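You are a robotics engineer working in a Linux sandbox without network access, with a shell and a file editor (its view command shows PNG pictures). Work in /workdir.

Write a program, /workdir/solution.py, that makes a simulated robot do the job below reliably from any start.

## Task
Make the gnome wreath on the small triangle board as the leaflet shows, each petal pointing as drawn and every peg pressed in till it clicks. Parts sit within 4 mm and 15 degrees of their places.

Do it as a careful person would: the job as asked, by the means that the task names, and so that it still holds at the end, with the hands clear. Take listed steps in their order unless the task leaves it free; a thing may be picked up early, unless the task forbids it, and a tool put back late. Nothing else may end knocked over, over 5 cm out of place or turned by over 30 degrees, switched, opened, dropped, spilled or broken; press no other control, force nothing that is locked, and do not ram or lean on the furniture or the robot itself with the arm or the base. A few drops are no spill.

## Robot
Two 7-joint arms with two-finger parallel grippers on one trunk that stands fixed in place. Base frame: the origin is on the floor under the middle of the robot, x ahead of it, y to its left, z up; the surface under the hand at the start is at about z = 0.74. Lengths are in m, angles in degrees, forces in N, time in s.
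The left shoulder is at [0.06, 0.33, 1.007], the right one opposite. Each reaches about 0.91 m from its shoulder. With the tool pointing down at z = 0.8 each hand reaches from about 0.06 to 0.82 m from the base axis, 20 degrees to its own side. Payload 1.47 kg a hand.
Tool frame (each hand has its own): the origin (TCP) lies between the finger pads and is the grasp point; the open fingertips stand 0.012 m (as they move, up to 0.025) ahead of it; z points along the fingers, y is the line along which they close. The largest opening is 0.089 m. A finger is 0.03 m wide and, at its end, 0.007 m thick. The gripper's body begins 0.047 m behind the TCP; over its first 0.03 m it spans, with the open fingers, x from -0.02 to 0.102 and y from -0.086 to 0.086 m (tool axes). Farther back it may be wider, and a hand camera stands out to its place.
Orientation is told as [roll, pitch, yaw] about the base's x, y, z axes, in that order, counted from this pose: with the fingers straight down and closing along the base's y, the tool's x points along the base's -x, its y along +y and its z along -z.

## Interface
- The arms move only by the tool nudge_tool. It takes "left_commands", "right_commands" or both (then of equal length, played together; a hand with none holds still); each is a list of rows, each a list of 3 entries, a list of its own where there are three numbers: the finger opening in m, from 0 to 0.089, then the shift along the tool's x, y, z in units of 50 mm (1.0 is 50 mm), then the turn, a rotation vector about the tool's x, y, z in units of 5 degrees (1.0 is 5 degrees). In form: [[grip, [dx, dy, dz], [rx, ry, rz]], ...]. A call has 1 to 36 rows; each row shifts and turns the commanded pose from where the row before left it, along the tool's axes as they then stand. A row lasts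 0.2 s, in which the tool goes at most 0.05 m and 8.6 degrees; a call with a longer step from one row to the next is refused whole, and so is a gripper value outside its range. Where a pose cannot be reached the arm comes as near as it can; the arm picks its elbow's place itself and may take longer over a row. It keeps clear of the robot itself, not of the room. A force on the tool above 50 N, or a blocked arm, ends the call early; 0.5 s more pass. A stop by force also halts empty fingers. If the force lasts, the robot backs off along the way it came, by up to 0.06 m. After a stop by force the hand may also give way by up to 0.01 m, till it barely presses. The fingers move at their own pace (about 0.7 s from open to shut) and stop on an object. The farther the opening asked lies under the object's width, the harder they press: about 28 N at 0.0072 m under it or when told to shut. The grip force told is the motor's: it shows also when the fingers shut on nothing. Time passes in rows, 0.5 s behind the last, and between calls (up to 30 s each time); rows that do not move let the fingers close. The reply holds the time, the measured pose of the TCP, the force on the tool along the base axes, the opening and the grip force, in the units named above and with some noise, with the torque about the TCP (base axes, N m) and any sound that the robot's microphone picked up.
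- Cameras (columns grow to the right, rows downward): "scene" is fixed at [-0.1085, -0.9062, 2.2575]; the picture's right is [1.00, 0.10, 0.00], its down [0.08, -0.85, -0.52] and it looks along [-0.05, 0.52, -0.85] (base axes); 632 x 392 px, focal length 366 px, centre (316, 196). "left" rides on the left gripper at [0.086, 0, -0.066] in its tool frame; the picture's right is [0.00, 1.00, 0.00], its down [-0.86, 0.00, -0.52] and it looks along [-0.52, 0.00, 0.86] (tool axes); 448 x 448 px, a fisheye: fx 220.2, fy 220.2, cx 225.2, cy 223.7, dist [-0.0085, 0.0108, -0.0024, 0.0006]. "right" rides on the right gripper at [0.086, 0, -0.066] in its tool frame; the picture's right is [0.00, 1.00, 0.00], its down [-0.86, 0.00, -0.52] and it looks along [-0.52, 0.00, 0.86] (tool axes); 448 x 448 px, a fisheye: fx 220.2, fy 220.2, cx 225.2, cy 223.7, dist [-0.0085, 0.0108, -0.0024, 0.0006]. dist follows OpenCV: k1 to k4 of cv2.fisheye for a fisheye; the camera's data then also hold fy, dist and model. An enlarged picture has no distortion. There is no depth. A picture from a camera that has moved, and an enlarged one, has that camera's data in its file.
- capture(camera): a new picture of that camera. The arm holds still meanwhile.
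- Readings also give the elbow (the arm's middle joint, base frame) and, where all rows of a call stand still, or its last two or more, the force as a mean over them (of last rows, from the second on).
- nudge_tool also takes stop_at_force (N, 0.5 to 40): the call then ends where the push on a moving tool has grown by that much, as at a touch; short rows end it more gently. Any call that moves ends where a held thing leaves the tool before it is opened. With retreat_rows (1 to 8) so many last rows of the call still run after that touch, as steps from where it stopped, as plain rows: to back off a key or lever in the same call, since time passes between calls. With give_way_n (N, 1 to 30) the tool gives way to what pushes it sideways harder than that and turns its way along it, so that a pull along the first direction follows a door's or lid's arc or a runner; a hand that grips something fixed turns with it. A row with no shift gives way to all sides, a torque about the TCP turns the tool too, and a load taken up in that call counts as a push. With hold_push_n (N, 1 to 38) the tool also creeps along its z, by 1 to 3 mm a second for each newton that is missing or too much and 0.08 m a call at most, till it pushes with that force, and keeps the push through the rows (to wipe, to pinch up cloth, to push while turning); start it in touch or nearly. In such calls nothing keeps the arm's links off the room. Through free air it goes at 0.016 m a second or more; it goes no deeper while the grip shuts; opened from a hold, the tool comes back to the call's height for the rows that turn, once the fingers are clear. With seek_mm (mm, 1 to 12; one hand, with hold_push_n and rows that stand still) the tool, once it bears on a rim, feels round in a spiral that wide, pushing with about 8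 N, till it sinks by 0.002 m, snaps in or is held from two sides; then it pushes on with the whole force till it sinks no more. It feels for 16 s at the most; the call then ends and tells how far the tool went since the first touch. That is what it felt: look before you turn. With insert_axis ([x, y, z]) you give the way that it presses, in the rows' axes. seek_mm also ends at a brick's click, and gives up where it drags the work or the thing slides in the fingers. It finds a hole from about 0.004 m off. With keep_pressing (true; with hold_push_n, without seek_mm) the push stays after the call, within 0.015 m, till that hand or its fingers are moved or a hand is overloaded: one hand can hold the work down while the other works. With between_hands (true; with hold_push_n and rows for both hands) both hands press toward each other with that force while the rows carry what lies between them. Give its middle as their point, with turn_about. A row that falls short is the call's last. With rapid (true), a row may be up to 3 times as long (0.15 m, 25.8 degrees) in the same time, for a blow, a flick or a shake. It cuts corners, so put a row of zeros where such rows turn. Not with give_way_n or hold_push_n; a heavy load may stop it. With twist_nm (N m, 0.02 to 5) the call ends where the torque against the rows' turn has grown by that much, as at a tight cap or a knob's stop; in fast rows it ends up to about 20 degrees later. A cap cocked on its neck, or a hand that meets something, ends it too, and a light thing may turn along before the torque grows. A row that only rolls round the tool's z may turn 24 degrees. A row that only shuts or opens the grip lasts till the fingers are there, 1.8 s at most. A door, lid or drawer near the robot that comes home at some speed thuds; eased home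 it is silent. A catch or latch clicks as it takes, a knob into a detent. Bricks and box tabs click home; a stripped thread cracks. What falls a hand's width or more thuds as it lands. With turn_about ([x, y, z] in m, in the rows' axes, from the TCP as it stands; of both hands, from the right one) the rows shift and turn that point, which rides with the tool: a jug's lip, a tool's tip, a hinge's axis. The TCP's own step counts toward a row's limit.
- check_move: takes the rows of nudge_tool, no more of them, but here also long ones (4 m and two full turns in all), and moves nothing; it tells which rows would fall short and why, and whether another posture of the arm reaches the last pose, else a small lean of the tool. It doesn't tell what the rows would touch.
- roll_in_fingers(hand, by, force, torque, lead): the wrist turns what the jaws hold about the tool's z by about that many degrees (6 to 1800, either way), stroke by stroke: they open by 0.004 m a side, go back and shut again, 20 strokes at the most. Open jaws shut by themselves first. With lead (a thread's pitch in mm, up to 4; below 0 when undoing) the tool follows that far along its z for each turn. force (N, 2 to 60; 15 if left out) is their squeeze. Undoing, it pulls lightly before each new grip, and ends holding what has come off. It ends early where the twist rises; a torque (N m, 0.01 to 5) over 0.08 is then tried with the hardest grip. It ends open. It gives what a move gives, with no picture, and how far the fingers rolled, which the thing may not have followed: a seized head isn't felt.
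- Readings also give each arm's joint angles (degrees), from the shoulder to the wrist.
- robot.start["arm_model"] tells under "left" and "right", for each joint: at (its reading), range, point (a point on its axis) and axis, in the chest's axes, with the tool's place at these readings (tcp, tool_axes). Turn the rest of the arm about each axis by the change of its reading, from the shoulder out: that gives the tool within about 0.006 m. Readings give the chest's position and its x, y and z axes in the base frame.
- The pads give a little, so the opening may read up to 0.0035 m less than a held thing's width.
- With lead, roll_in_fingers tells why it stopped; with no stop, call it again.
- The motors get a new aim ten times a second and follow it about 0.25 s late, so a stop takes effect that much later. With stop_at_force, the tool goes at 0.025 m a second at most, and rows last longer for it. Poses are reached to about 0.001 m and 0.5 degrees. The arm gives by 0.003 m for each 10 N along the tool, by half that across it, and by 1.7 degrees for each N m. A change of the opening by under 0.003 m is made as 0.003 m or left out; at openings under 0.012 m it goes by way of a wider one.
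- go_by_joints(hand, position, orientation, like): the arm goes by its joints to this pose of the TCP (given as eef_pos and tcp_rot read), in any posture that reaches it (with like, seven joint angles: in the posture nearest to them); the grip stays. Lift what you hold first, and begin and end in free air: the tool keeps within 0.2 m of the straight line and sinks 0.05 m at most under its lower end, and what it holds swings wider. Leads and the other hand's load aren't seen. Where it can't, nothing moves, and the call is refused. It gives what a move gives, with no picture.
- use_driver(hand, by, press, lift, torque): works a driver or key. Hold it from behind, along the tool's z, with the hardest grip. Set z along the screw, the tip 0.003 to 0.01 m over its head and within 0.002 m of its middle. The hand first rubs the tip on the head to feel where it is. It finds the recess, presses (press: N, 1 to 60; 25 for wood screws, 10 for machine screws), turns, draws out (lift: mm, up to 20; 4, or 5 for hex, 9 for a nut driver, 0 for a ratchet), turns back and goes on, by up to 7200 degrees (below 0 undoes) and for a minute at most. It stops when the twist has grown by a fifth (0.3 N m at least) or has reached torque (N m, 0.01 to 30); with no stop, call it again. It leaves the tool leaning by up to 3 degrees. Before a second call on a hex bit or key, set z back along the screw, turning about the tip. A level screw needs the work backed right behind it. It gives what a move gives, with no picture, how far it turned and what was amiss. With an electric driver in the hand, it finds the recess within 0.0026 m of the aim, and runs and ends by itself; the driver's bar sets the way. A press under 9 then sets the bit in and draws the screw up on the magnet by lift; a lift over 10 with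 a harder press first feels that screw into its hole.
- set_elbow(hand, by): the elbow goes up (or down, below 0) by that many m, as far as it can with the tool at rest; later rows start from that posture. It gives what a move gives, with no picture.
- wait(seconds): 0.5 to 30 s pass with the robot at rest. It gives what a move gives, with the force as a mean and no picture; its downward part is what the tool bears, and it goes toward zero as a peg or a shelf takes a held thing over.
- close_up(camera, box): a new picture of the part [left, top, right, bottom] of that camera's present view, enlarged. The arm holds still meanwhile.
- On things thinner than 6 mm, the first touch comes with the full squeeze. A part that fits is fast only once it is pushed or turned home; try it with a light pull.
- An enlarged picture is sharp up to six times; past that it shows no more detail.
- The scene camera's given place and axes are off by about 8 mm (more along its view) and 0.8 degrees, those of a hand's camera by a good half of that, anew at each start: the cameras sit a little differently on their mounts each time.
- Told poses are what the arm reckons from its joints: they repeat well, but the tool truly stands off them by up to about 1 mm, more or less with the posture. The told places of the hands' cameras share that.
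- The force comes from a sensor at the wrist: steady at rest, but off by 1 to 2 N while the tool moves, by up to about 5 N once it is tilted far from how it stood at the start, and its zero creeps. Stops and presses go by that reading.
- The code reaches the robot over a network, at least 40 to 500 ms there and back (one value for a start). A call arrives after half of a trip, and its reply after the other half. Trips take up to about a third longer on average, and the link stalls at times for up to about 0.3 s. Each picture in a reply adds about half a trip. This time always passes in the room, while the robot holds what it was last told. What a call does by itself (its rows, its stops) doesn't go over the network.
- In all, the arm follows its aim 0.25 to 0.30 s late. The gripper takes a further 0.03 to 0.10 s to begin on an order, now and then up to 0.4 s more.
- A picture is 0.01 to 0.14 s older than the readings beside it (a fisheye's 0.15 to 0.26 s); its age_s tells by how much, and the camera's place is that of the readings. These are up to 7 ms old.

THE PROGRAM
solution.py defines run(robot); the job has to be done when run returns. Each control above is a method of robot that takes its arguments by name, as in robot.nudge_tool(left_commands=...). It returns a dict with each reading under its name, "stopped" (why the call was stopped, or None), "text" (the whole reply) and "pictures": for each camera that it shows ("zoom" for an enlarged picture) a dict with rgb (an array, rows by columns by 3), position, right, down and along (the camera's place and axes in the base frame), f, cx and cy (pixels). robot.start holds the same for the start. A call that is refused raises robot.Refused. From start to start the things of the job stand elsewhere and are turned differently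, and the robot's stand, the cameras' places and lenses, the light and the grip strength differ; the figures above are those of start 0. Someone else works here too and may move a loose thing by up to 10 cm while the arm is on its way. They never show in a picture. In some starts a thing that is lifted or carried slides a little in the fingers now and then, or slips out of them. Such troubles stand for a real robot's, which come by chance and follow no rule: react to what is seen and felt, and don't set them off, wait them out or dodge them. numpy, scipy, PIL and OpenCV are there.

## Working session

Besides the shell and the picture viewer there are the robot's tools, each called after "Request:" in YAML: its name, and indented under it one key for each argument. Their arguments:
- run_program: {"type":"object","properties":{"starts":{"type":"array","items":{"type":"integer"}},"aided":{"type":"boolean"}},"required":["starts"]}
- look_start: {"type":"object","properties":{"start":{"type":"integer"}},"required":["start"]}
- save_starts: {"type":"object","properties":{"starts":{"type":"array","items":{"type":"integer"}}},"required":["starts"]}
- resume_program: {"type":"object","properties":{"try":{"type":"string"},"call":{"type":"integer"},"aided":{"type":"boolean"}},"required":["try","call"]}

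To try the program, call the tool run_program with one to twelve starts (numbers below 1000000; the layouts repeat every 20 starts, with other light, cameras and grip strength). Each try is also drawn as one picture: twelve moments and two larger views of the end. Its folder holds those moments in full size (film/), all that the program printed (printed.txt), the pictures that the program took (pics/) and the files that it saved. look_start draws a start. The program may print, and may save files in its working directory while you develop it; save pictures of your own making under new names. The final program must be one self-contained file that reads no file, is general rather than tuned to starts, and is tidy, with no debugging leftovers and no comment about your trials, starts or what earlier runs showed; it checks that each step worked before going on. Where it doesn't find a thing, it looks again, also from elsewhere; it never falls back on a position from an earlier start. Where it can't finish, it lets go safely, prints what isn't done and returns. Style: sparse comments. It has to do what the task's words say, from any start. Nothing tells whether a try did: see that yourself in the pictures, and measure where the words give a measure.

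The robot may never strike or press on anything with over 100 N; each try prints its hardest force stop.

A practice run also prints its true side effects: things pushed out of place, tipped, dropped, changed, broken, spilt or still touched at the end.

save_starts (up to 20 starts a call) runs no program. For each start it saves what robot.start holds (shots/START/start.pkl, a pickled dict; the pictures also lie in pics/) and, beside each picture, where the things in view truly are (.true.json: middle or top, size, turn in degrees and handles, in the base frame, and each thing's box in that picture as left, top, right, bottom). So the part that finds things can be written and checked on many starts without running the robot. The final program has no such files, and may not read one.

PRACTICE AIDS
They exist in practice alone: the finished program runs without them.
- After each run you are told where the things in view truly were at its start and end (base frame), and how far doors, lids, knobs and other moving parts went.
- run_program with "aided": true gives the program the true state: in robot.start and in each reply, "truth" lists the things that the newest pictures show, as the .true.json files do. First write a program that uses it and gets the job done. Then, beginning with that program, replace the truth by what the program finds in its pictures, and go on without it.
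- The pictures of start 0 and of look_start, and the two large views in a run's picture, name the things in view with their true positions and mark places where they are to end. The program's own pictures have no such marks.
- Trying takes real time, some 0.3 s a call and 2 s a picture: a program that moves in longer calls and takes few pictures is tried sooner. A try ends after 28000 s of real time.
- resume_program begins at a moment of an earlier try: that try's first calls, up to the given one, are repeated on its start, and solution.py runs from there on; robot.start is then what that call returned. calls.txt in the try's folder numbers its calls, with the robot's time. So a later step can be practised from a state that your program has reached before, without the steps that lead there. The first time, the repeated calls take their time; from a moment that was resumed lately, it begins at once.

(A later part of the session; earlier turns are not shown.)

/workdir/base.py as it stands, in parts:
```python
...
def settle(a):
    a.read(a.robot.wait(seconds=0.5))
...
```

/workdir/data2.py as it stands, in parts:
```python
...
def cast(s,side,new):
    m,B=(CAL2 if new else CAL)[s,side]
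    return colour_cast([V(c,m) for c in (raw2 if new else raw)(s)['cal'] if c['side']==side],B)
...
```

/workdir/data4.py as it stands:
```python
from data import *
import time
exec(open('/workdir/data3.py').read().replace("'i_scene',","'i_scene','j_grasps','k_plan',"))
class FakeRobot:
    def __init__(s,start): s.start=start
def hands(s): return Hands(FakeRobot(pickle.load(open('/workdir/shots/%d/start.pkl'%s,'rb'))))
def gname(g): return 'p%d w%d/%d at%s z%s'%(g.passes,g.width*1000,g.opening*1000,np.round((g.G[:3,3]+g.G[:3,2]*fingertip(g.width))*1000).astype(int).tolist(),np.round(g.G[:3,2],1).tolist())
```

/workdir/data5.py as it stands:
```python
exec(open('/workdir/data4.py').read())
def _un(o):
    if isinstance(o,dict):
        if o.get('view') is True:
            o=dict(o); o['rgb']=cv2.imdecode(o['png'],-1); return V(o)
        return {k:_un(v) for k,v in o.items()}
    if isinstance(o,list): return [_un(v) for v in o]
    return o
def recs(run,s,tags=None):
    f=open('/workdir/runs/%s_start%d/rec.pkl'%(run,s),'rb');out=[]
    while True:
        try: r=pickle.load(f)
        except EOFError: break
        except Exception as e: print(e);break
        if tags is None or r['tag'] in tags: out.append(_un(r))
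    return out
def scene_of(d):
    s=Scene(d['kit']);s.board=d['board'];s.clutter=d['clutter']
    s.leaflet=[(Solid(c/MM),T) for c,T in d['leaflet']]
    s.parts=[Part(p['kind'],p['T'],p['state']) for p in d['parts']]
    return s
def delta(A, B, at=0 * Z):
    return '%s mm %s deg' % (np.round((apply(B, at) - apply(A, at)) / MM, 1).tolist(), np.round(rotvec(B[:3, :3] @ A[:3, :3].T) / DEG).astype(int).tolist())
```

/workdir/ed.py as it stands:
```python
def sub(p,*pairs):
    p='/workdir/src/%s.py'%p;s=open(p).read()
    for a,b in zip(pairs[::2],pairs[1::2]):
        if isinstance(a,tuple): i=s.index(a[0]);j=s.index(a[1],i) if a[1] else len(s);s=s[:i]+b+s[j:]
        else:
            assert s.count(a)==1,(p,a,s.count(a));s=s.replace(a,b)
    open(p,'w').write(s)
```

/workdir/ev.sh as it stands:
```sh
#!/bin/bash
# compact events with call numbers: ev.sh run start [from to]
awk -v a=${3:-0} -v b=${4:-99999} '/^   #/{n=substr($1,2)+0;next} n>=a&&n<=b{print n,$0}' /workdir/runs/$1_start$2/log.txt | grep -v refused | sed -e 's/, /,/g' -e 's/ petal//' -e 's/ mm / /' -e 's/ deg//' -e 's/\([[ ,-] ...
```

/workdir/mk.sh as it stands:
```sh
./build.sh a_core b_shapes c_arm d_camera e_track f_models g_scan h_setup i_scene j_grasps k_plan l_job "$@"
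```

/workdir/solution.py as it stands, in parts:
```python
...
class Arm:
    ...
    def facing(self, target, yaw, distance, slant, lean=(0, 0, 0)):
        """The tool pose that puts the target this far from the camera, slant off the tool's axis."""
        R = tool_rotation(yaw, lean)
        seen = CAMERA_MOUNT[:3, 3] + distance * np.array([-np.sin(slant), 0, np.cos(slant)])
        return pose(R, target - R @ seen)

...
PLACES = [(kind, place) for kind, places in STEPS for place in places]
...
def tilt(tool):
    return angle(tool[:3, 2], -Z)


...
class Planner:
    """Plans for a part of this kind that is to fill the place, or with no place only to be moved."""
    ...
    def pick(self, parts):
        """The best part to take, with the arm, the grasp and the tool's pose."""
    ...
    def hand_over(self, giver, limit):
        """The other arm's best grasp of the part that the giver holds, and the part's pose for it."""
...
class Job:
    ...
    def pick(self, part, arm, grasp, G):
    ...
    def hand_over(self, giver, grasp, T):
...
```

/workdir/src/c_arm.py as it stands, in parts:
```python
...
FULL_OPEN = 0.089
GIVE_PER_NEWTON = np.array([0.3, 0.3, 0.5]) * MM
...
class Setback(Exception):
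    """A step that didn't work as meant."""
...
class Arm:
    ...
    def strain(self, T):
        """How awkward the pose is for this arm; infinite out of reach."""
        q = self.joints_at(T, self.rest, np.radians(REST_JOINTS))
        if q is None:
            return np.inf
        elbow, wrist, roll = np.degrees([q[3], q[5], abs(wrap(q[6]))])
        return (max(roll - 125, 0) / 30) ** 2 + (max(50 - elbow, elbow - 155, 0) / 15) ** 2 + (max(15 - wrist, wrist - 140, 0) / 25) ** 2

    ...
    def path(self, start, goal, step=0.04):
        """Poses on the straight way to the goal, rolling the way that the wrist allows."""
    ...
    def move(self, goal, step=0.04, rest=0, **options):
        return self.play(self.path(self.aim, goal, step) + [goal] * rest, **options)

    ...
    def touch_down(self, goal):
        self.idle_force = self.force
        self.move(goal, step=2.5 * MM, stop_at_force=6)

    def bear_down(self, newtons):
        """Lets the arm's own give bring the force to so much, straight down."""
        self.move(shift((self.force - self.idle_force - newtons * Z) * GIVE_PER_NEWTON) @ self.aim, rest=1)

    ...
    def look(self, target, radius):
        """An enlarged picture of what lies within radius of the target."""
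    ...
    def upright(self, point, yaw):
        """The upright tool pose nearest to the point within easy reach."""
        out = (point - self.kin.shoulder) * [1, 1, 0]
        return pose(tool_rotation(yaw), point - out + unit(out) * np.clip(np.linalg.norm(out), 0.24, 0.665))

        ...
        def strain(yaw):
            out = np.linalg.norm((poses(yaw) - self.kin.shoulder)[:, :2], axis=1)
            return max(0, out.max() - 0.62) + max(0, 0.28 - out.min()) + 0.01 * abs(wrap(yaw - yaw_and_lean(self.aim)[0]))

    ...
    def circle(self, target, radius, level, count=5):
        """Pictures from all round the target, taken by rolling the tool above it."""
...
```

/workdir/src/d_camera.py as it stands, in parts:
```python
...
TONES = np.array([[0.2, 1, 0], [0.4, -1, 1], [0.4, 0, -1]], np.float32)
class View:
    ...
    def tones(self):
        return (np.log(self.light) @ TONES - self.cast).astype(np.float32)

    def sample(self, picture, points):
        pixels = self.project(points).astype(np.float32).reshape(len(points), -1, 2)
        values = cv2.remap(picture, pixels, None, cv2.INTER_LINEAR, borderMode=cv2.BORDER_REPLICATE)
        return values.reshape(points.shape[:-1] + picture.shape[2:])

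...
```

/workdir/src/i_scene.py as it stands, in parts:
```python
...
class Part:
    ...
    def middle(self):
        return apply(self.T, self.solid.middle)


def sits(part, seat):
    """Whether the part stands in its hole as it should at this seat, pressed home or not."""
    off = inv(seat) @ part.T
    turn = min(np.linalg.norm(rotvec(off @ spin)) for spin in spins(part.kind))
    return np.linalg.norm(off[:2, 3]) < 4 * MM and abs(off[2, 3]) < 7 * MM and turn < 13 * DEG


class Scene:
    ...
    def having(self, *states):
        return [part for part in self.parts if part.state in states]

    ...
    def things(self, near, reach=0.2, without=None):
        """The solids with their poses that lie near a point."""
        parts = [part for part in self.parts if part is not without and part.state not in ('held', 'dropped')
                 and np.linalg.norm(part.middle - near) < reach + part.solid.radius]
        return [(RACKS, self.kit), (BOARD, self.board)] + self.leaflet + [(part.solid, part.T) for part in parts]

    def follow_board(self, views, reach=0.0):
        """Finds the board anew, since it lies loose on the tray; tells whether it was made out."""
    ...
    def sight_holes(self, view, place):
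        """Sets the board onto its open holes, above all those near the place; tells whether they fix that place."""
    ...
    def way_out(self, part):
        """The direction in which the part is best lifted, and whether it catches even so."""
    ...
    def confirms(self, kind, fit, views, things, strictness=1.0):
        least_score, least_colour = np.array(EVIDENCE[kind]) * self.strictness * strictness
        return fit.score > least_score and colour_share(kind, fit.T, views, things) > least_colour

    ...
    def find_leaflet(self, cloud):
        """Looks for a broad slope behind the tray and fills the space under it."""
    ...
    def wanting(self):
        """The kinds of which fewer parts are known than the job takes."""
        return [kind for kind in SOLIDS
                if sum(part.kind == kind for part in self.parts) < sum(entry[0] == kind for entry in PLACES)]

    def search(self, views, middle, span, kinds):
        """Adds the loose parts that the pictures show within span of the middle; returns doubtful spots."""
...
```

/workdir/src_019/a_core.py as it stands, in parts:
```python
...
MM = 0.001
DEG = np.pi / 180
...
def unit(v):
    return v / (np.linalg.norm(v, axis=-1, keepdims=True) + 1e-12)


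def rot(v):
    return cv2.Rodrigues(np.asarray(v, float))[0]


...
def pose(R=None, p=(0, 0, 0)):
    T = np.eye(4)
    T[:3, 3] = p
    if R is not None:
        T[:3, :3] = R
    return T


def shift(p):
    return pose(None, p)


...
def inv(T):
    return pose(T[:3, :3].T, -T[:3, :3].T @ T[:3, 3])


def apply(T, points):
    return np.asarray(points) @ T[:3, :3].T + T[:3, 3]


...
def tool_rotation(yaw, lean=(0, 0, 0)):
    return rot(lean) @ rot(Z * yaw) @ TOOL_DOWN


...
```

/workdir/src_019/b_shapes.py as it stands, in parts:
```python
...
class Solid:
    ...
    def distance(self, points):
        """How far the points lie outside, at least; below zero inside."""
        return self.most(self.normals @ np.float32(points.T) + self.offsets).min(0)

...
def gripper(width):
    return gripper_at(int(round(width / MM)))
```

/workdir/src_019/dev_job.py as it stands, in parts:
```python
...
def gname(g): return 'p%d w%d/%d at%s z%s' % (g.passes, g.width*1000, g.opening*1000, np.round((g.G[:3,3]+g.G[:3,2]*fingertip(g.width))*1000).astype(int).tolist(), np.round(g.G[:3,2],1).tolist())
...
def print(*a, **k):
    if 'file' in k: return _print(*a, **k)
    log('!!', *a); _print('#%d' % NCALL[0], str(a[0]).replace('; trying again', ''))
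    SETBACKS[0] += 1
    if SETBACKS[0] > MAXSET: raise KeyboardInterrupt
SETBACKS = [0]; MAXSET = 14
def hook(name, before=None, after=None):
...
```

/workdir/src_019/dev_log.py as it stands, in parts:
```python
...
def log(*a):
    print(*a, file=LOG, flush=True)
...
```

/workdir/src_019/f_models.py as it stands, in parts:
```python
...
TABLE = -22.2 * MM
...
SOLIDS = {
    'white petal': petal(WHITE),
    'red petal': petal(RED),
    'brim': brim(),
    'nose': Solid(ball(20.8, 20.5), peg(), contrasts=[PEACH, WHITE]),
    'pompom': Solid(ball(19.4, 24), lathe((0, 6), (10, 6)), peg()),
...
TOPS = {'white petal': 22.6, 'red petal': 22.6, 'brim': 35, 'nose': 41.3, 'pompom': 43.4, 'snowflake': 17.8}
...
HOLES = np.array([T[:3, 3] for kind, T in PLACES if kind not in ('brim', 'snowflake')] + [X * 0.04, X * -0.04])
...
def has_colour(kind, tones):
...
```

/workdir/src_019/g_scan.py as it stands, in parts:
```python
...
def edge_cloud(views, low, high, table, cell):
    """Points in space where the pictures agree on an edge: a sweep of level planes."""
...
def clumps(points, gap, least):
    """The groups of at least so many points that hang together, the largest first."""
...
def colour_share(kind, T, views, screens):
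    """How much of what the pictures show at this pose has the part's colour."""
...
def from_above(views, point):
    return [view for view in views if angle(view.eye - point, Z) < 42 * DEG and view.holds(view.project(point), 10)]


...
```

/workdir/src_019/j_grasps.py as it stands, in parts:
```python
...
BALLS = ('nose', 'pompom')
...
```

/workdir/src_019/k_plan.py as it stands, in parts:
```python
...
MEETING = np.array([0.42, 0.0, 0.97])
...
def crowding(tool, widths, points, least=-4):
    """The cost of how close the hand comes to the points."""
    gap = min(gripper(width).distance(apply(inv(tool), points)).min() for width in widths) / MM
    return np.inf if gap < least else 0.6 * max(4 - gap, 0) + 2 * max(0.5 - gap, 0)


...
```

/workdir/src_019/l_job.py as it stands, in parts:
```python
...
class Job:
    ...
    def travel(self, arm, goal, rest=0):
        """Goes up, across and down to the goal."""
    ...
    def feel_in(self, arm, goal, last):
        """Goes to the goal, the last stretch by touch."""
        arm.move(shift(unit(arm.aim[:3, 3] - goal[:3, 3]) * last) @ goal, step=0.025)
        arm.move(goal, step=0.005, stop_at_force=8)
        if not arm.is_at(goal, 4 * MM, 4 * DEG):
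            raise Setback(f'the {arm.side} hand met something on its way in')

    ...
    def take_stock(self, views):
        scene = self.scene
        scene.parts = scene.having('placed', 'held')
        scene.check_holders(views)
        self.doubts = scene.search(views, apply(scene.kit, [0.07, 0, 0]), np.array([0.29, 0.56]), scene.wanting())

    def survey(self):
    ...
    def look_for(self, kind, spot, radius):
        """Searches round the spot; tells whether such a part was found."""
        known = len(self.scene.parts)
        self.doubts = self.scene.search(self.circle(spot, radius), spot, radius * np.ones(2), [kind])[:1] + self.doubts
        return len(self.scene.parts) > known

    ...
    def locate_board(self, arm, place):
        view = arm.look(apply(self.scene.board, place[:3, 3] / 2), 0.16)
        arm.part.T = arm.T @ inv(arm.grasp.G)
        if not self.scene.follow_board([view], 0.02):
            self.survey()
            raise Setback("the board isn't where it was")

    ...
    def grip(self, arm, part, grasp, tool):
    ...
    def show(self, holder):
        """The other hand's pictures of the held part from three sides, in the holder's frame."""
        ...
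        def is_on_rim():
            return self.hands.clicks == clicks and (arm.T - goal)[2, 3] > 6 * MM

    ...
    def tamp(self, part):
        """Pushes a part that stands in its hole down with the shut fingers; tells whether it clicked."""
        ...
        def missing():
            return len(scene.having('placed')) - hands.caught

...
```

View /workdir/tmp/a.png

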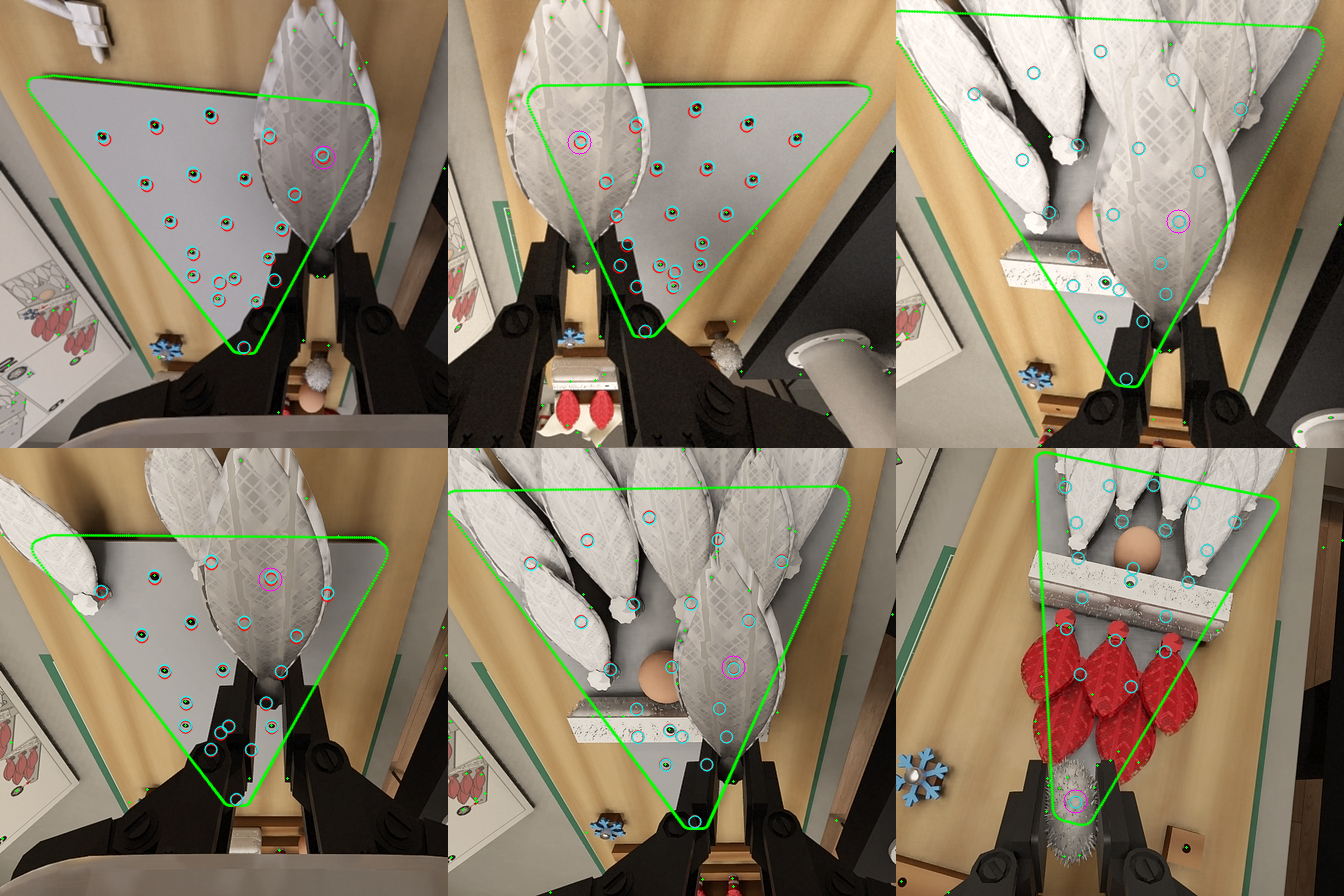

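```bash
cd /workdir; for s in 22 27 31 35; do echo -n "$s: go_by total $(grep -c 'go_by' runs/019_start$s/log.txt) with part: "; grep 'go_by' runs/019_start$s/log.txt | grep -v "w 0.08" | sed -e 's/.*#\([0-9]*\) .* w \([0-9.]*\) .*/\1:\2/' | tr '\n' ' '; echo; done; cat sl.py | head -30; python3 sl.py 2>&1 | tail -30 | cut -c1-170
```

```text
22: go_by total 34 with part: 156:0.0275 193:0.022 247:0.0284 265:0.022 376:0.0268 403:0.022 603:0.0328 678:0.0279 731:0.0528 
27: go_by total 10 with part: 174:0.0281 256:0.0168 493:0.0149 532:0.0276 741:0.0221 896:0.0403 922:0.0355 1086:0.0269 1203:0.0197 
31: go_by total 20 with part: 139:0.0219 193:0.0281 211:0.0219 393:0.0292 445:0.0524 
35: go_by total 13 with part: 174:0.022 194:0.0275 310:0.022 404:0.0275 488:0.028 618:0.022 723:0.022 
import re,sys,glob,numpy as np
for d in sorted(glob.glob('runs/01[5-9]_start*')+glob.glob('runs/0[2-9]*_start*')):
    try: L=open(d+'/log.txt').read().split('\n')
    except: continue
    for i,l in enumerate(L):
        if 'slipped out' in l and l.startswith('!!'):
            c=[m for m in L[:i] if m.startswith('   #') and ' pic ' not in m]
            m=c[-1];v=re.findall(r'\[([^\]]*)\]',m);side=m.split()[3]
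            prev=[x for x in c[:-1] if x.split()[3]==side][-1]
            g=[x for x in L[:i] if x.startswith(('PICK','HANDOVER'))][-1]
            kind=l.split('the ')[1].split(' slipped')[0]
            nx=[x for x in L[i:] if x.startswith('EXAMINE '+kind) and 'True' in x][:1]
            print(d[5:],m.split()[0],kind[:4],re.search(r'p\d w\d+',g).group(),'from',np.round(eval(re.findall(r'\[([^\]]*)\]',prev)[0]),2),'at',np.round(eval(v[0]),2),re.search(r'row \d+',m).group() if 'row' in m else '','of',m.split()[4],'->',re.search(r'\[[^\]]*\]',nx[0]).group() if nx else None)
016_start1 #317 whit p0 w17 from [ 0.36 -0.26  0.81] at [ 0.36 -0.26  0.87] row 3 of 3 -> None
017_start0 #257 red  p1 w43 from [0.42 0.   0.97] at [0.72 0.44 0.88] row 17 of 17 -> [0.331 0.356 0.783]
017_start1 #406 red  p0 w17 from [0.49 0.33 0.84] at [0.49 0.33 0.89] row 6 of 6 -> [0.536 0.065 0.799]
018_start19 #320 red  p0 w25 from [0.42 0.29 0.84] at [0.42 0.29 0.89] row 6 of 6 -> [0.42  0.344 0.766]
019_start22 #266 whit p0 w17 from [ 0.41 -0.04  0.96] at [ 0.4  -0.14  0.98] row 7 of 27 -> [0.328 0.025 0.769]
019_start22 #506 whit p0 w17 from [ 0.42 -0.    0.97] at [ 0.42 -0.    0.97] row 8 of 10 -> None
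019_start27 #409 whit p1 w43 from [ 0.57 -0.37  0.78] at [ 0.56 -0.37  0.79] row 6 of 6 -> [ 0.55  -0.356  0.762]
019_start27 #471 whit p0 w17 from [ 0.34 -0.32  0.82] at [ 0.34 -0.32  0.84] row 6 of 6 -> [ 0.338 -0.358  0.783]
019_start27 #693 whit p2 w17 from [ 0.63 -0.28  0.88] at [ 0.58 -0.21  0.98] row 7 of 20 -> [ 0.586 -0.313  0.761]
019_start35 #965 snow p0 w14 from [0.42 0.   0.97] at [0.42 0.   0.97] row 7 of 10 -> [ 0.472 -0.107  0.808]
```

```bash
cd /workdir; python3 ps.py 019_start22 019_start31 019_start35 | cut -c1-1200; ./ev.sh 019 27 1075 1200 | head -40
```

```text
019_start22 whil b0.82 h1 e(1,-1,-0) F8 | whil b0.66 h1 e(-0,0,-1) F7 | whir b0.86 h3 e(1,0,2) F9 | whir b0.86 h2 e(-0,1,1) F11 | whir b0.85 h2 e(0,1,1) F11 | whir b0.79 h2 e(-1,1,1) F10 | whir b0.82 h3 e(0,1,1) F18 | whir b0.84 h2 e(0,1,1) F11 | whir b0.85 h2 e(-0,1,1) F13 | bril b0.82 h5 e(1,0,4) F16 | nosl b0.74 h7 e(-0,1,-1) F9 | whir b0.83 h2 e(0,2,0) F7
019_start31 whil b0.68 h3 e(1,-0,1) F11 | whir b0.86 h2 e(1,0,2) F1 | whir b0.86 h2 e(0,-0,2) F4 | whir b0.87 h3 e(0,0,2) F12 | whir b0.82 h3 e(-0,0,2) F7 | whir b0.83 h3 e(0,0,2) F14 | whir b0.83 h2 e(0,-0,2) F-1 | whir b0.83 h4 e(1,1,2) F8 | whir b0.85 h3 e(1,1,2) F20 | bril b0.82 h1 e(0,1,-1) F14 | nosl b0.80 h7 e(0,1,-1) F3 | whir b0.85 h2 e(0,0,2) F1
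019_start35 whir b0.88 h2 e(0,1,1) F10 | whil b0.66 h3 e(-1,-0,1) F12 | whil b0.61 h3 e(-1,-1,2) F17 | whir b0.88 h3 e(-1,-0,2) F15 | whil b0.75 h3 e(1,-0,2) F10 | whir b0.84 h2 e(-0,0,2) F5 | whil b0.81 h3 e(1,1,2) F9 | whir b0.86 h2 e(0,2,1) F10 | whir b0.88 h2 e(-0,2,1) F13 | bril b0.81 h9 e(1,0,1) F13 | nosl b0.81 h8 NOCLICK | nosl b0.78 h1 e(1,0,-1) F10 | whir b0.84 h3 e(0,2,2) F14 | whil b0.78 h10 e(-0,1,2) F14 | redl b0.86 h2 e(0,0,1) F16 | redl b0.84 h1 e(-1,0,-0) F11 | redr b0.82 h1 NOCLICK | redl b0.83 h1 NOCLICK | redl b0.89 h1 NOCLICK | poml b0.60 h10 NOCLICK | poml b0.56 h11 NOCLICK seek | poml b0.60 h10 NOCLICK seek | poml b0.68 h10 e(-3,1,-1) F7 | snol b0.78 h0 e(0,1,-1) F9
1082 EXAMINE red [.355 .141 .795] True [12.4,-11.5,13.9] [8,-119,-56]
1082 PICK red loose [.355 .141 .795] right p1 w11/27 at[54,5,36] z[-.7,.6,-.3] t39
1084 !! the right hand didn't get where it was sent
1084 PICK red loose [.355 .141 .795] left p1 w11/27 at[52,0,35] z[-.9,,-.4] t61
1088 LAST .27 [1.8,.5,] [0,0,3]
1088 !! the red isn't where it was
1100 EXAMINE red [.355 .144 .797] True [.2,2.1,2.9] [-1,2,1]
1100 PICK red loose [.355 .144 .797] left p1 w11/20 at[54,5,36] z[-.7,.6,-.3] t24 skew 16
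1103 LAST .50 [.5,-.3,] [0,0,0]
1107 !! the fingers didn't close on the red as meant
1119 EXAMINE red [.362 .143 .791] True [12.1,-.3,-2.1] [-14,40,25]
1119 PICK red loose [.362 .143 .791] left p1 w11/20 at[52,3,35] z[-.9,.3,-.4] t50
1122 LAST .38 [1.1,.1,] [0,0,0]
1126 !! the fingers didn't close on the red as meant
1138 TAMP pompom
1141 LAST .46 [.2,.7,-] [0,0,0]
1150 TAMP red
1153 LAST .43 [-.1,.3,-] [0,0,-2]
1159 TAMP red
1162 LAST .64 [-1.6,1.9,-] [0,0,-6]
1189 LOOKFOR red [.363 .143 .791] 1
1189 EXAMINE red [.363 .143 .791] False [,,] [0,0,0]
```

```bash
cd /workdir; grep -h -A8 'PICK.*w43' runs/01[5-9]*/log.txt | grep -v '^   #' | cut -c1-90 | head -20; grep -n "pop" runs/019_start27/log.txt | cut -c1-60; ./ev.sh 019 27 880 1075 | grep -v LAST | head -50
```

```text
PICK red petal loose [0.535 0.066 0.799] left p1 w43/59 at[44, 0, 36] z[-0.4, 0.0, 0.9] ti
LAST 0.58 [2.4, -0.6, -0.0] mm [0, 0, 2] deg
--
PICK white petal loose [ 0.548 -0.365  0.762] right p1 w43/59 at[44, 0, 36] z[-0.4, 0.0, 0
LAST 0.65 [1.1, -0.4, 0.0] mm [0, 0, 0] deg
!! the white petal slipped out; trying again
--
PICK white petal loose [ 0.55  -0.356  0.762] right p1 w43/59 at[44, 0, 36] z[-0.4, 0.0, 0
LAST 0.61 [-1.1, 1.3, 0.0] mm [0, 0, -2] deg
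!! the fingers didn't close on the white petal as meant; trying again
--
PICK white petal loose [ 0.547 -0.365  0.763] right p1 w43/59 at[44, 0, 36] z[-0.4, 0.0, 0
LAST 0.79 [-0.3, -0.1, -0.0] mm [0, 0, 0] deg
1245:   #1055 2047.0 nudge l 2  [0.3655, 0.229, 0.8125] [28.
1328:   #1124 2204.8 nudge l 6 {'stop_at_force': 8} [0.3481,
1424:   #1208 2371.5 nudge l 7 {'stop_at_force': 8} [0.3112,
1429:   #1213 2384.3 nudge l 27  [0.42, 0.0007, 0.9714] [55.
1432:   #1216 2390.0 nudge l 10  [0.4189, -0.0011, 0.97] [31
883 === FILL red [-46,35,]
894 EXAMINE red [.274 .494 .748] True [-,.9,.5] [-1,0,0]
894 PICK red loose [.274 .494 .748] left p0 w25/41 at[2,0,6] z[,,-1] t38 skew 16
912 INS .57 w17.3 [-.1,7.5,-5.7] [-42,2,-17]
912 HO left p1 w11/27 at[40,0,30] z[-.9,,-.4] t34 34
930 INS .68 w3.6 [.1,-,1.3] [0,1,0]
930 HO right p0 w25/41 at[2,0,6] z[,,-1] t33 33
948 INS .71 w19.2 [1.6,.2,1.6] [0,0,0]
948 PRESS left t0 goal [.3281 .0797 .7938]
950 BOARD .86 [-1.2,.2,-] [0,0,0]
956 TAMP red
963 === FILL pompom [,182,]
963 PICK pompom racked [.279 .241 .779] left p0 w38/54 at[-2,1,14] z[-.2,.1,-1] t14
980 INS .73 w20.4 [-1.2,.3,-.9] [0,1,0]
980 PRESS left t15 goal [.3709 .2291 .7985]
982 BOARD .62 [-1.6,-1.2,-] [0,0,0]
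987 !! the pompom didn't find its hole
996 INS .70 w34.1 [-2.3,-.4,-.1] [2,-4,-4]
996 PRESS left t12 goal [.3688 .2279 .7982]
998 BOARD .63 [-.5,-.3,-] [0,0,0]
1012 TAMP pompom
1031 EXAMINE pompom [.358 .224 .774] True [-7.1,-16.9,5.7] [-68,7,-5]
1031 PICK pompom loose [.358 .224 .774] left p0 w38/54 at[1,4,20] z[.2,.7,-.7] t25
1048 INS .74 w19.7 [.7,-.2,-2.1] [2,7,-2]
1048 PRESS left t40 goal [.3684 .2313 .7978]
1050 BOARD .56 [-.2,-.4,-] [0,0,0]
1070 === FILL red [-23,75,]
```

```bash
cd /workdir; cat > p2.py <<'EOF'
from ed import sub
sub('c_arm',
('    def bear_down(self, newtons):', '    def set_opening'), '''    def bear_down(self, newtons):
        """Lets the arm's own give bring the force to so much, straight down."""
        goal = shift((self.force - self.idle_force - newtons * Z) * GIVE_PER_NEWTON) @ self.aim
        if self.move(goal, rest=1):
            self.aim = goal

    def push_home(self, goal, most=38):
        """Pushes down ever harder till it clicks, but only gently while well above the goal."""
        clicks = self.hands.clicks
        self.touch_down(goal)
        for _ in range(12):
            push, height = (self.force - self.idle_force)[2], (self.T - goal)[2, 3] / MM
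            limit = min(most, np.interp(height, (5, 7, 16, 20), (most, 7, 7, -5)))
            if self.hands.clicks > clicks or height < -6 or push > limit:
                break
            self.bear_down(min(push + 9, limit + 5))
        if push > 3:
            self.move(self.T, rest=1)
        self.aim = self.T

''',
'''    def read(self, reply):
        self.T''', '''    @property
    def bulk(self):
        """The corners of the hand and of its load, in the tool's frame."""
        load = [apply(inv(self.grasp.G), self.part.solid.corners)] if self.part else []
        return np.vstack([gripper(max(self.width, self.opening)).corners] + load)

    def read(self, reply):
        self.T''',
('    def circle(self, target', '    @property\n    def is_twisted'), '''    def ring(self, point):
        """Upright poses that take the camera round the point, in the order that suits the wrist."""
        poses = [self.upright(point, self.sign * yaw * DEG) for yaw in range(10, 291, 70)]
        return poses[::-1] if self.q[6] > 0 else poses

''')
sub('i_scene', ('    def headroom(self, points):', '    def overlap'), '''    def rise_over(self, points):
        """How far these points have to rise to pass over all things."""
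        tops = [apply(part.T, part.solid.corners)[:, 2].max() for part in self.having('racked', 'loose', 'placed')]
        rise = max(tops + [self.table + 0.06]) + 0.02 - points[:, 2].min()
        while any(solid.distance(apply(inv(T), points + rise * Z)).min() < 0.03 for solid, T in self.leaflet):
            rise += 0.01
        return rise

    def headroom(self, arm, tools):
        """The height at which the hand may take these poses. A load is carried as low as it can be."""
        level = self.rise_over(np.vstack([apply(T, arm.bulk) - T[2, 3] * Z for T in tools]))
        return level if arm.part else max(level, self.table + 0.17)

    @property
    def meeting_point(self):
        """Where the hands meet: over the tray and well away from the table's edge."""
        return np.array([min(self.kit[0, 3] + 0.06, 0.56), self.kit[1, 3] + 0.07, 0])

''',
"self.misses, self.empty_grips, self.tamps = [], 0, 0", "self.misses, self.empty_grips, self.tamps, self.clicked = [], 0, 0, False",
'''        holes = apply(self.board, np.vstack([HOLES, TOPS['brim'] * MM * Z]) if place[2, 3] else HOLES)
''', '''        on_brim = [apply(part.T, TOPS['brim'] * MM * Z) for part in self.having('placed') if part.kind == 'brim']
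        holes = np.vstack([apply(self.board, HOLES)] + on_brim)
''',
'''    def move_kit(self, offset):''', '''    def settle(self, part, place):
        part.state, part.T, part.clicked = 'placed', self.board @ place, True

    def move_kit(self, offset):''')
sub('k_plan', "MEETING = np.array([0.42, 0.0, 0.97])\nHOVER = shift(0.1 * Z)", "HOVER = shift(0.08 * Z)",
'''        def rate(T, limit):
            cost = giver.strain(T @ given.G)
''', '''        hands = np.vstack([apply(grasp.G @ shift(-back * Z), gripper(grasp.opening).corners)
                           for grasp in (given, taken) for back in (0, 0.17)] + [solid.corners])

        def rate(T, limit):
            rise = self.scene.rise_over(apply(T, hands))
            T = shift(rise * Z) @ T
            cost = 10 * (rise - self.scene.table - 0.14) + giver.strain(T @ given.G)
''',
'''        apart = unit(given.G[:3, 2] - taken.G[:3, 2]) * giver.sign
''', '''        solid, apart = SOLIDS[self.kind], unit(given.G[:3, 2] - taken.G[:3, 2]) * giver.sign
''',
"@ level, MEETING) @ shift(-SOLIDS[self.kind].middle)", "@ level, self.scene.meeting_point) @ shift(-solid.middle)",
"            cost = crowding(tool, (grasp.width, grasp.width + 9 * MM), self.around_seat, least=-1)",
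"            sunk = shift(-4 * MM * Z) @ tool if self.kind in BALLS else tool\n            cost = crowding(sunk, (grasp.width, grasp.width + 9 * MM), self.around_seat, least=-1)",
"across_body = max(-arm.sign * part.middle[1], 0)", "across_body = max(-arm.sign * part.middle[1], -arm.sign * (tool[1, 3] - 0.2 * tool[1, 2]), 0)")
sub('j_grasps', "Y, 4, 43, passes, 3 + abs(pitch) / 20)", "Y, 4, 43, passes, 7 + abs(pitch) / 20)")
sub('l_job',
"        self.doubts = []\n        self.failures = []", "        self.doubts, self.searched, self.failures = [], [], []",
"level = self.scene.headroom(np.linspace(arm.aim[:3, 3], goal[:3, 3], 12)) + (0.05 if arm.part else 0)",
"level = self.scene.headroom(arm, [arm.aim] + arm.path(arm.aim, goal))",
('        level = self.scene.headroom(spot[None])', '        self.scene.follow_board(views)'), '''        arm.opening = FULL_OPEN
        ring = arm.ring(np.r_[spot[:2], self.scene.headroom(arm, arm.ring(spot))])
        self.travel(arm, ring[0])
        views = []
        for tool in ring:
            arm.move(tool, rest=2)
            views.append(arm.look(spot, radius))
''',
'''        self.take_stock(views)
        self.scene.strictness = max(0.85 * self.scene.strictness, 0.6)
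''', '''        self.take_stock(views)
        self.doubts += [(kind, apply(self.scene.kit, [x, y, TABLE])) for x in (0.27, -0.1, 0.08)
                        for y in (-0.45, -0.27, -0.09, 0.09, 0.27, 0.45) for kind in self.scene.wanting()]
        self.searched = []
        self.scene.strictness = max(0.85 * self.scene.strictness, 0.6)
''',
'''        known = len(self.scene.parts)
''', '''        known = len(self.scene.parts)
        self.searched.append(spot)
''',
('        for k, (doubted, spot) in enumerate', '        self.survey()'), '''        for doubted, spot in self.doubts:
            if doubted == kind and all(np.linalg.norm((spot - old)[:2]) > 0.05 for old in self.searched):
                return self.look_for(kind, spot, 0.11)
''',
('    def locate_board', '    # ---- handling'), '''    def locate_board(self, arm, place):
        """Finds the board under the hovering hand, from beside the place where the load hides the holes."""
        hover = arm.aim
        for aside in (0, 0.06, -0.06):
            if aside:
                arm.move(hover @ shift(aside * Y), rest=2)
            view = arm.look(apply(self.scene.board, place[:3, 3] / 2), 0.16)
            arm.part.T = arm.T @ inv(arm.grasp.G)
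            if not aside and not self.scene.follow_board([view], 0.02):
                self.survey()
                raise Setback("the board isn't where it was")
            if self.scene.sight_holes(view, place):
                break
        if aside:
            arm.move(hover)

''',
'''        way = self.scene.way_out(part)[0]
        self.feel_in(arm, part.T @ G, 0.03)
        self.grip(arm, part, grasp, part.T @ G)
        for step in (0.025 * way, 0.025 * way):
            if not arm.move(shift(step) @ arm.aim, step=0.005, stop_at_force=12):
                part.state, part.T = 'loose', arm.T @ inv(arm.grasp.G)
''', '''        way, clicks = self.scene.way_out(part)[0], self.hands.clicks
        self.feel_in(arm, part.T @ G, 0.03)
        self.grip(arm, part, grasp, part.T @ G)
        for step in (0.025 * way, 0.025 * way):
            part.clicked = self.hands.clicks > clicks
            if part.clicked or not arm.move(shift(step) @ arm.aim, step=0.005, stop_at_force=12):
                part.state, part.T = 'loose', arm.T @ inv(arm.grasp.G)
''',
'''        shown = [pose(tool_rotation(holder.sign * yaw * DEG, -holder.sign * 55 * DEG * X), MEETING) for yaw in (55, 115, 175)]
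''', '''        shown = [pose(tool_rotation(holder.sign * yaw * DEG, -holder.sign * 55 * DEG * X), self.scene.meeting_point)
                 for yaw in (55, 115, 175)]
        shown = [shift(self.scene.headroom(holder, shown) * Z) @ T for T in shown]
''',
'''        if is_on_rim() and len(self.failures) > 1 and (arm.T''', '''        if is_on_rim() and (arm.T''',
'''            if self.hands.clicks == clicks:
                arm.push_home(shift(''', '''            if self.hands.clicks == clicks and not is_on_rim():
                arm.push_home(shift(''',
'''or self.tamp(part):
            part.state, part.T = 'placed', scene.board @ place
''', '''or self.tamp(part):
            scene.settle(part, place)
''',
'''                if self.tamp(part):
                    part.state, part.T = 'placed', scene.board @ place
''', '''                if self.tamp(part) or (part.clicked and part.tamps > 1):
                    scene.settle(part, place)
''',
"if missing() > 0 and not (sits(part, fit.T) and scene.confirms(part.kind, fit, views, things, 0.7)):\n                    part.state, part.examined = 'loose', False",
"stands = sits(part, fit.T) and (part.tamps > 1 or scene.confirms(part.kind, fit, views, things, 0.7))\n                if missing() > 0 and not stands:\n                    part.state, part.examined, part.tamps = 'loose', False, 0",
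"self.failures, self.scene.strictness = [], 1.0\n        for _ in range(50):", "self.failures, self.searched, self.scene.strictness = [], [], 1.0\n        for _ in range(60):")
EOF
python3 p2.py; cat > t15.py <<'EOF'
exec(open('data5.py').read())
r=recs('019',31,['stock'])[0];sc=scene_of(r['scene']);views=r['views']
print(sc.kit[:3,3], [ (apply(T,s.corners).min(0).round(2),apply(T,s.corners).max(0).round(2)) for s,T in sc.leaflet], sc.wanting())
t=time.time();d=sc.search(views, apply(sc.kit, [0.07, 0, 0]), np.array([0.29, 0.56]), sc.wanting());print(time.time()-t)
print([q[:2].round(2).tolist() for k,q in d])
EOF
export OMP_NUM_THREADS=1 OPENBLAS_NUM_THREADS=1; timeout 500 python3 t15.py
```

```text
[ 0.49014821 -0.0528144   0.76227738] [(array([ 0.67, -0.33,  0.74]), array([1.08, 0.18, 0.98]))] ['white petal']
17.783466815948486
[[0.52, 0.46], [0.6, 0.43], [0.45, 0.47], [0.62, 0.46], [0.5, 0.46], [0.3, -0.34], [0.51, 0.47], [0.63, 0.47], [0.3, -0.34], [0.3, 0.18], [0.6, 0.47], [0.31, -0.04], [0.3, 0.04], [0.61, 0.47], [0.3, 0.25], [0.69, 0.13], [0.53, 0.47], [0.31, 0.29], [0.58, -0.52], [0.29, 0.3], [0.66, -0.55], [0.69, 0.48], [0.67, -0.28], [0.67, 0.5], [0.38, -0.52], [0.47, -0.52], [0.29, -0.18], [0.29, 0.39], [0.56, -0.59], [0.61, -0.51]]
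```

```bash
cd /workdir; cat > p3.py <<'EOF'
from ed import sub
sub('i_scene', ('            points = clumps(points, 0.04, 1)[0]', '            wedge ='), '''            points = points @ rot(Z * yaw) / MM
            foot = np.median(points[:, 0] - points[:, 2] / np.tan(slope))
            high = clumps(points[points[:, 2] > np.percentile(points[:, 2], 60)], 60, 1)[0][:, 1]
            sides = high.min() - 5, high.max() + 5
''')
EOF
python3 p3.py; cat > t16.py <<'EOF'
exec(open('data5.py').read())
ims=[]
for s in (20,22,23,25,27,31,35):
    r=recs('019',s,['stock'])[0];sc=scene_of(r['scene']);views=r['views']
    old=sc.leaflet[0][0].corners[:,1];sc.leaflet=[]
    m,sp=apply(sc.kit, [0.07, 0, 0]), np.array([0.29, 0.56])
    cloud=edge_cloud(views,m[:2]-sp,m[:2]+sp,sc.table,1.25*MM);cloud=cloud[cloud[:,2]>sc.table+2.5*MM]
    sc.find_leaflet(cloud);so,T=sc.leaflet[0];new=so.corners[:,1]
    print(s,old.min().round(3),old.max().round(3),'new',new.min().round(3),new.max().round(3),np.ptp(new).round(3))
    im=show(cloud,m[:2]-sp,m[:2]+sp,sc.table,.002)
    P=apply(T,so.corners);u=((P[:,:2]-(m[:2]-sp))/.002).astype(np.int32);cv2.polylines(im,[cv2.convexHull(u)],True,(255,255,255),1)
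    ims.append(im[:,150:])
cv2.imwrite('tmp/a.png',np.hstack(ims)[...,::-1])
EOF
export OMP_NUM_THREADS=1 OPENBLAS_NUM_THREADS=1; timeout 500 python3 t16.py
```

```text
20 -0.386 0.046 new -0.386 0.046 0.432
22 -0.296 0.154 new -0.279 0.154 0.434
23 -0.12 0.312 new -0.12 0.312 0.432
25 -0.25 0.263 new -0.245 0.188 0.434
27 -0.178 0.266 new -0.178 0.263 0.441
31 -0.328 0.184 new -0.249 0.184 0.432
35 -0.238 0.194 new -0.238 0.194 0.432
```

View /workdir/tmp/a.png

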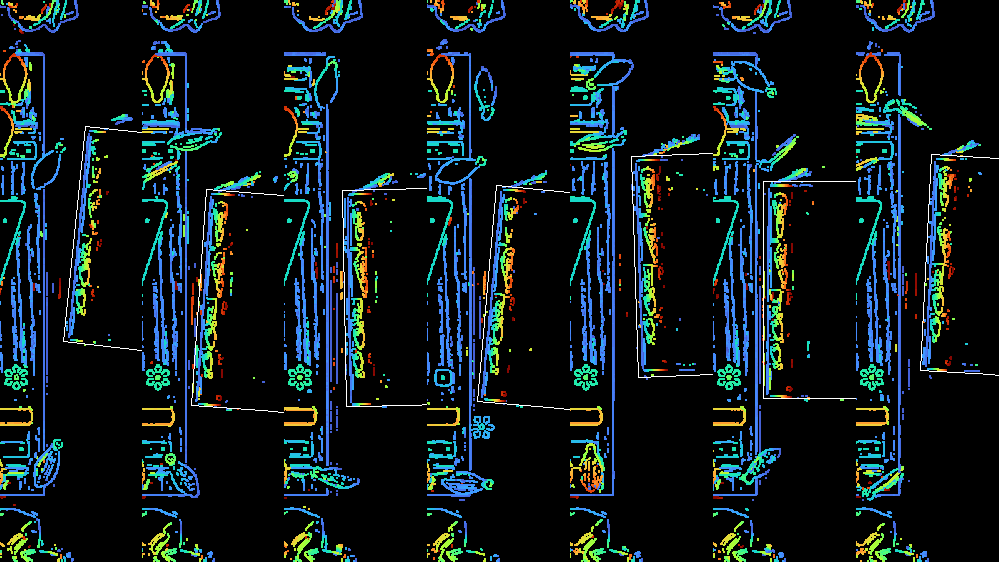

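```bash
cd /workdir; cat > t17.py <<'EOF'
exec(open('data5.py').read())
for s in (20,22,23,25,27,31,35):
    r=recs('019',s,['stock'])[0];sc=scene_of(r['scene']);views=r['views'];o={}
    for p in sc.parts:
        o.setdefault(p.kind[:3],[]).append(colour_share(p.kind,p.T,from_above(views,p.middle),sc.things(p.middle,.05,p)))
    print(s,np.round(views[0].cast[1:],2),np.round(views[-1].cast[1:],2),{k:round(float(min(v)),2) for k,v in o.items()})
EOF
export OMP_NUM_THREADS=1 OPENBLAS_NUM_THREADS=1; timeout 500 python3 t17.py; cat > p4.py <<'EOF'
from ed import sub
sub('d_camera', ('    @property\n    def tones(self):', '    def sample'), '''    def tones(self, light):
        """Brightness and colour without the camera's tint. Overexposed white stays white."""
        gains = np.array([self.cast[1], 0, -self.cast[2]])
        return np.minimum(np.log(light) - gains, np.log(263) - gains.max()) @ TONES

''', "return np.log(self.sample(self.light, points[None])[0]) @ TONES - self.cast", "return self.tones(self.sample(self.light, points[None])[0])")
sub('g_scan', "cv2.GaussianBlur(view.tones, (0, 0)", "cv2.GaussianBlur(np.log(view.light) @ TONES, (0, 0)", "has_colour(kind, view.tones).astype", "has_colour(kind, view.tones(view.light)).astype")
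EOF
python3 p4.py; timeout 500 python3 t17.py
```

```text
20 [0.04 0.03] [0.02 0.02] {'whi': 0.88, 'red': 0.74, 'bri': 0.91, 'nos': 0.95, 'pom': 0.94, 'sno': 0.53}
22 [ 0.03 -0.02] [0.04 0.03] {'whi': 0.74, 'red': 0.8, 'bri': 0.89, 'nos': 0.97, 'pom': 0.89, 'sno': 0.58}
23 [0.02 0.02] [0.02 0.01] {'whi': 0.95, 'red': 0.84, 'bri': 0.92, 'nos': 0.97, 'pom': 0.89, 'sno': 0.58}
25 [-0.01 -0.04] [-0.   -0.03] {'whi': 0.75, 'red': 0.67, 'bri': 0.94, 'nos': 0.99, 'pom': 0.91}
27 [0.04 0.04] [0.04 0.04] {'whi': 0.66, 'red': 0.83, 'bri': 0.88, 'nos': 0.97, 'pom': 0.87, 'sno': 0.55}
31 [0.03 0.04] [0.05 0.05] {'whi': 0.77, 'red': 0.85, 'bri': 0.88, 'nos': 0.95, 'pom': 0.9, 'sno': 0.55}
35 [0.03 0.05] [0.05 0.03] {'whi': 0.71, 'red': 0.79, 'bri': 0.86, 'nos': 0.96, 'pom': 0.87, 'sno': 0.57}
20 [0.04 0.03] [0.02 0.02] {'whi': 0.88, 'red': 0.74, 'bri': 0.91, 'nos': 0.95, 'pom': 0.94, 'sno': 0.53}
22 [ 0.03 -0.02] [0.04 0.03] {'whi': 0.74, 'red': 0.8, 'bri': 0.89, 'nos': 0.97, 'pom': 0.89, 'sno': 0.58}
23 [0.02 0.02] [0.02 0.01] {'whi': 0.95, 'red': 0.84, 'bri': 0.92, 'nos': 0.97, 'pom': 0.89, 'sno': 0.58}
25 [-0.01 -0.04] [-0.   -0.03] {'whi': 0.75, 'red': 0.67, 'bri': 0.94, 'nos': 0.99, 'pom': 0.91}
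27 [0.04 0.04] [0.04 0.04] {'whi': 0.66, 'red': 0.83, 'bri': 0.88, 'nos': 0.97, 'pom': 0.87, 'sno': 0.55}
31 [0.03 0.04] [0.05 0.05] {'whi': 0.77, 'red': 0.85, 'bri': 0.88, 'nos': 0.95, 'pom': 0.9, 'sno': 0.55}
35 [0.03 0.05] [0.05 0.03] {'whi': 0.71, 'red': 0.79, 'bri': 0.86, 'nos': 0.96, 'pom': 0.87, 'sno': 0.57}
```

```bash
cd /workdir; sed -i 's/MAXSET = 14/MAXSET = 22/' src/dev_job.py; ./mk.sh dev_log dev_job; python3 -m pyflakes solution.py 2>&1 | head; grep -n "MEETING\|\.circle(\|headroom" solution.py | cut -c1-140; cat > t18.py <<'EOF'
exec(open('data5.py').read())
r=recs('019',27,['stock'])[0];sc=scene_of(r['scene']);h=hands(7)
kind,pl=PLACES[0]
for part in sc.having('loose'):
    kind,pl=[e for e in PLACES if e[0]==part.kind][0]
    t=time.time();P=Planner(h,sc,kind,pl);c,ch=P.pick([part])
    if not ch: print('none');continue
    _,arm,g,tool=ch;arm.part,arm.grasp,arm.width,arm.opening=part,g,.7*g.width,0;part.state='held'
    ho=P.hand_over(arm,30)
    shown=[pose(tool_rotation(arm.sign * yaw * DEG, -arm.sign * 55 * DEG * X), sc.meeting_point) for yaw in (55, 115, 175)]
    lv=sc.headroom(arm,shown)
    print(kind,arm.side,gname(g),'%.1f'%c,'show %.3f'%lv,[round(arm.strain(shift(lv*Z)@T),1) for T in shown],ho and (gname(ho[0]),ho[1][:3,3].round(3),int(tilt(ho[1]@g.G)/DEG),int(tilt(ho[1]@ho[0].G)/DEG)),'%.1fs'%(time.time()-t))
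    arm.part=None;part.state='loose'
for x in (.45,.5,.55,.56):
  for arm in h:
    mp=np.array([x,.07,.9])
    shown=[pose(tool_rotation(arm.sign * yaw * DEG, -arm.sign * 55 * DEG * X), mp) for yaw in (55, 115, 175)]
    lo=arm.other;L=lo.facing(mp, lo.sign * 90 * DEG, 0.22,15 * DEG, -lo.sign * 60 * DEG * X)
    print(x,arm.side,[round(arm.strain(T),1) for T in shown],round(lo.strain(L),1),end=' | ')
EOF
export OMP_NUM_THREADS=1 OPENBLAS_NUM_THREADS=1; timeout 500 python3 t18.py
```

```text
python3.13: No module named pyflakes
1145:    def headroom(self, arm, tools):
1589:        level = self.scene.headroom(arm, [arm.aim] + arm.path(arm.aim, goal))
1646:        ring = arm.ring(np.r_[spot[:2], self.scene.headroom(arm, arm.ring(spot))])
1659:        self.doubts = self.scene.search(self.circle(spot, radius), spot, radius * np.ones(2), [kind])[:1] + self.doubts
1673:            views = self.circle(part.middle, part.solid.radius + 0.03)
1798:        shown = [shift(self.scene.headroom(holder, shown) * Z) @ T for T in shown]
1949:            views = self.circle(hands.last_pop, 0.13)
2099:    views = j.circle(apply(j.scene.board, [0, -0.05, 0]), 0.2)
white petal right p1 w11/27 at[48, -10, 33] z[-0.2, -1.0, -0.1] -15.9 show 0.900 [np.float64(1.2), 0.0, 0.0] ('p0 w17/33 at[-5, 0, 6] z[0.0, 0.0, -1.0]', array([0.491, 0.109, 0.856]), 50, 50) 1.3s
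white petal right p1 w43/59 at[44, 0, 36] z[-0.4, 0.0, 0.9] 3.3 show 0.891 [np.float64(1.3), 0.0, 0.0] ('p0 w17/33 at[-5, 0, 6] z[0.0, 0.0, -1.0]', array([0.429, 0.106, 0.876]), 79, 79) 0.9s
white petal right p1 w6/22 at[0, 0, -2] z[0.0, 0.0, 1.0] -0.5 show 0.944 [np.float64(0.6), 0.0, 0.0] ('p0 w17/33 at[-5, 0, 6] z[0.0, 0.0, -1.0]', array([0.487, 0.098, 0.902]), 90, 90) 0.9s
red petal left p0 w17/33 at[-2, 0, 6] z[0.3, 0.0, -0.9] -8.5 show 0.912 [np.float64(1.9), 0.0, 0.0] ('p1 w11/27 at[48, 10, 33] z[-0.2, 1.0, -0.1]', array([0.408, 0.119, 0.846]), 44, 44) 0.4s
0.45 left [np.float64(1.9), 0.0, 0.0] 0.0 | 0.45 right [np.float64(1.4), 0.0, 0.0] 0.1 | 0.5 left [np.float64(1.6), 0.0, 0.0] 0.0 | 0.5 right [np.float64(1.0), 0.0, 0.0] 0.1 | 0.55 left [np.float64(1.3), 0.0, 0.0] 0.0 | 0.55 right [np.float64(0.7), 0.0, 0.0] 0.0 | 0.56 left [np.float64(1.2), 0.0, 0.0] 0.0 | 0.56 right [np.float64(0.6), 0.0, 0.0] 0.0 | 
```

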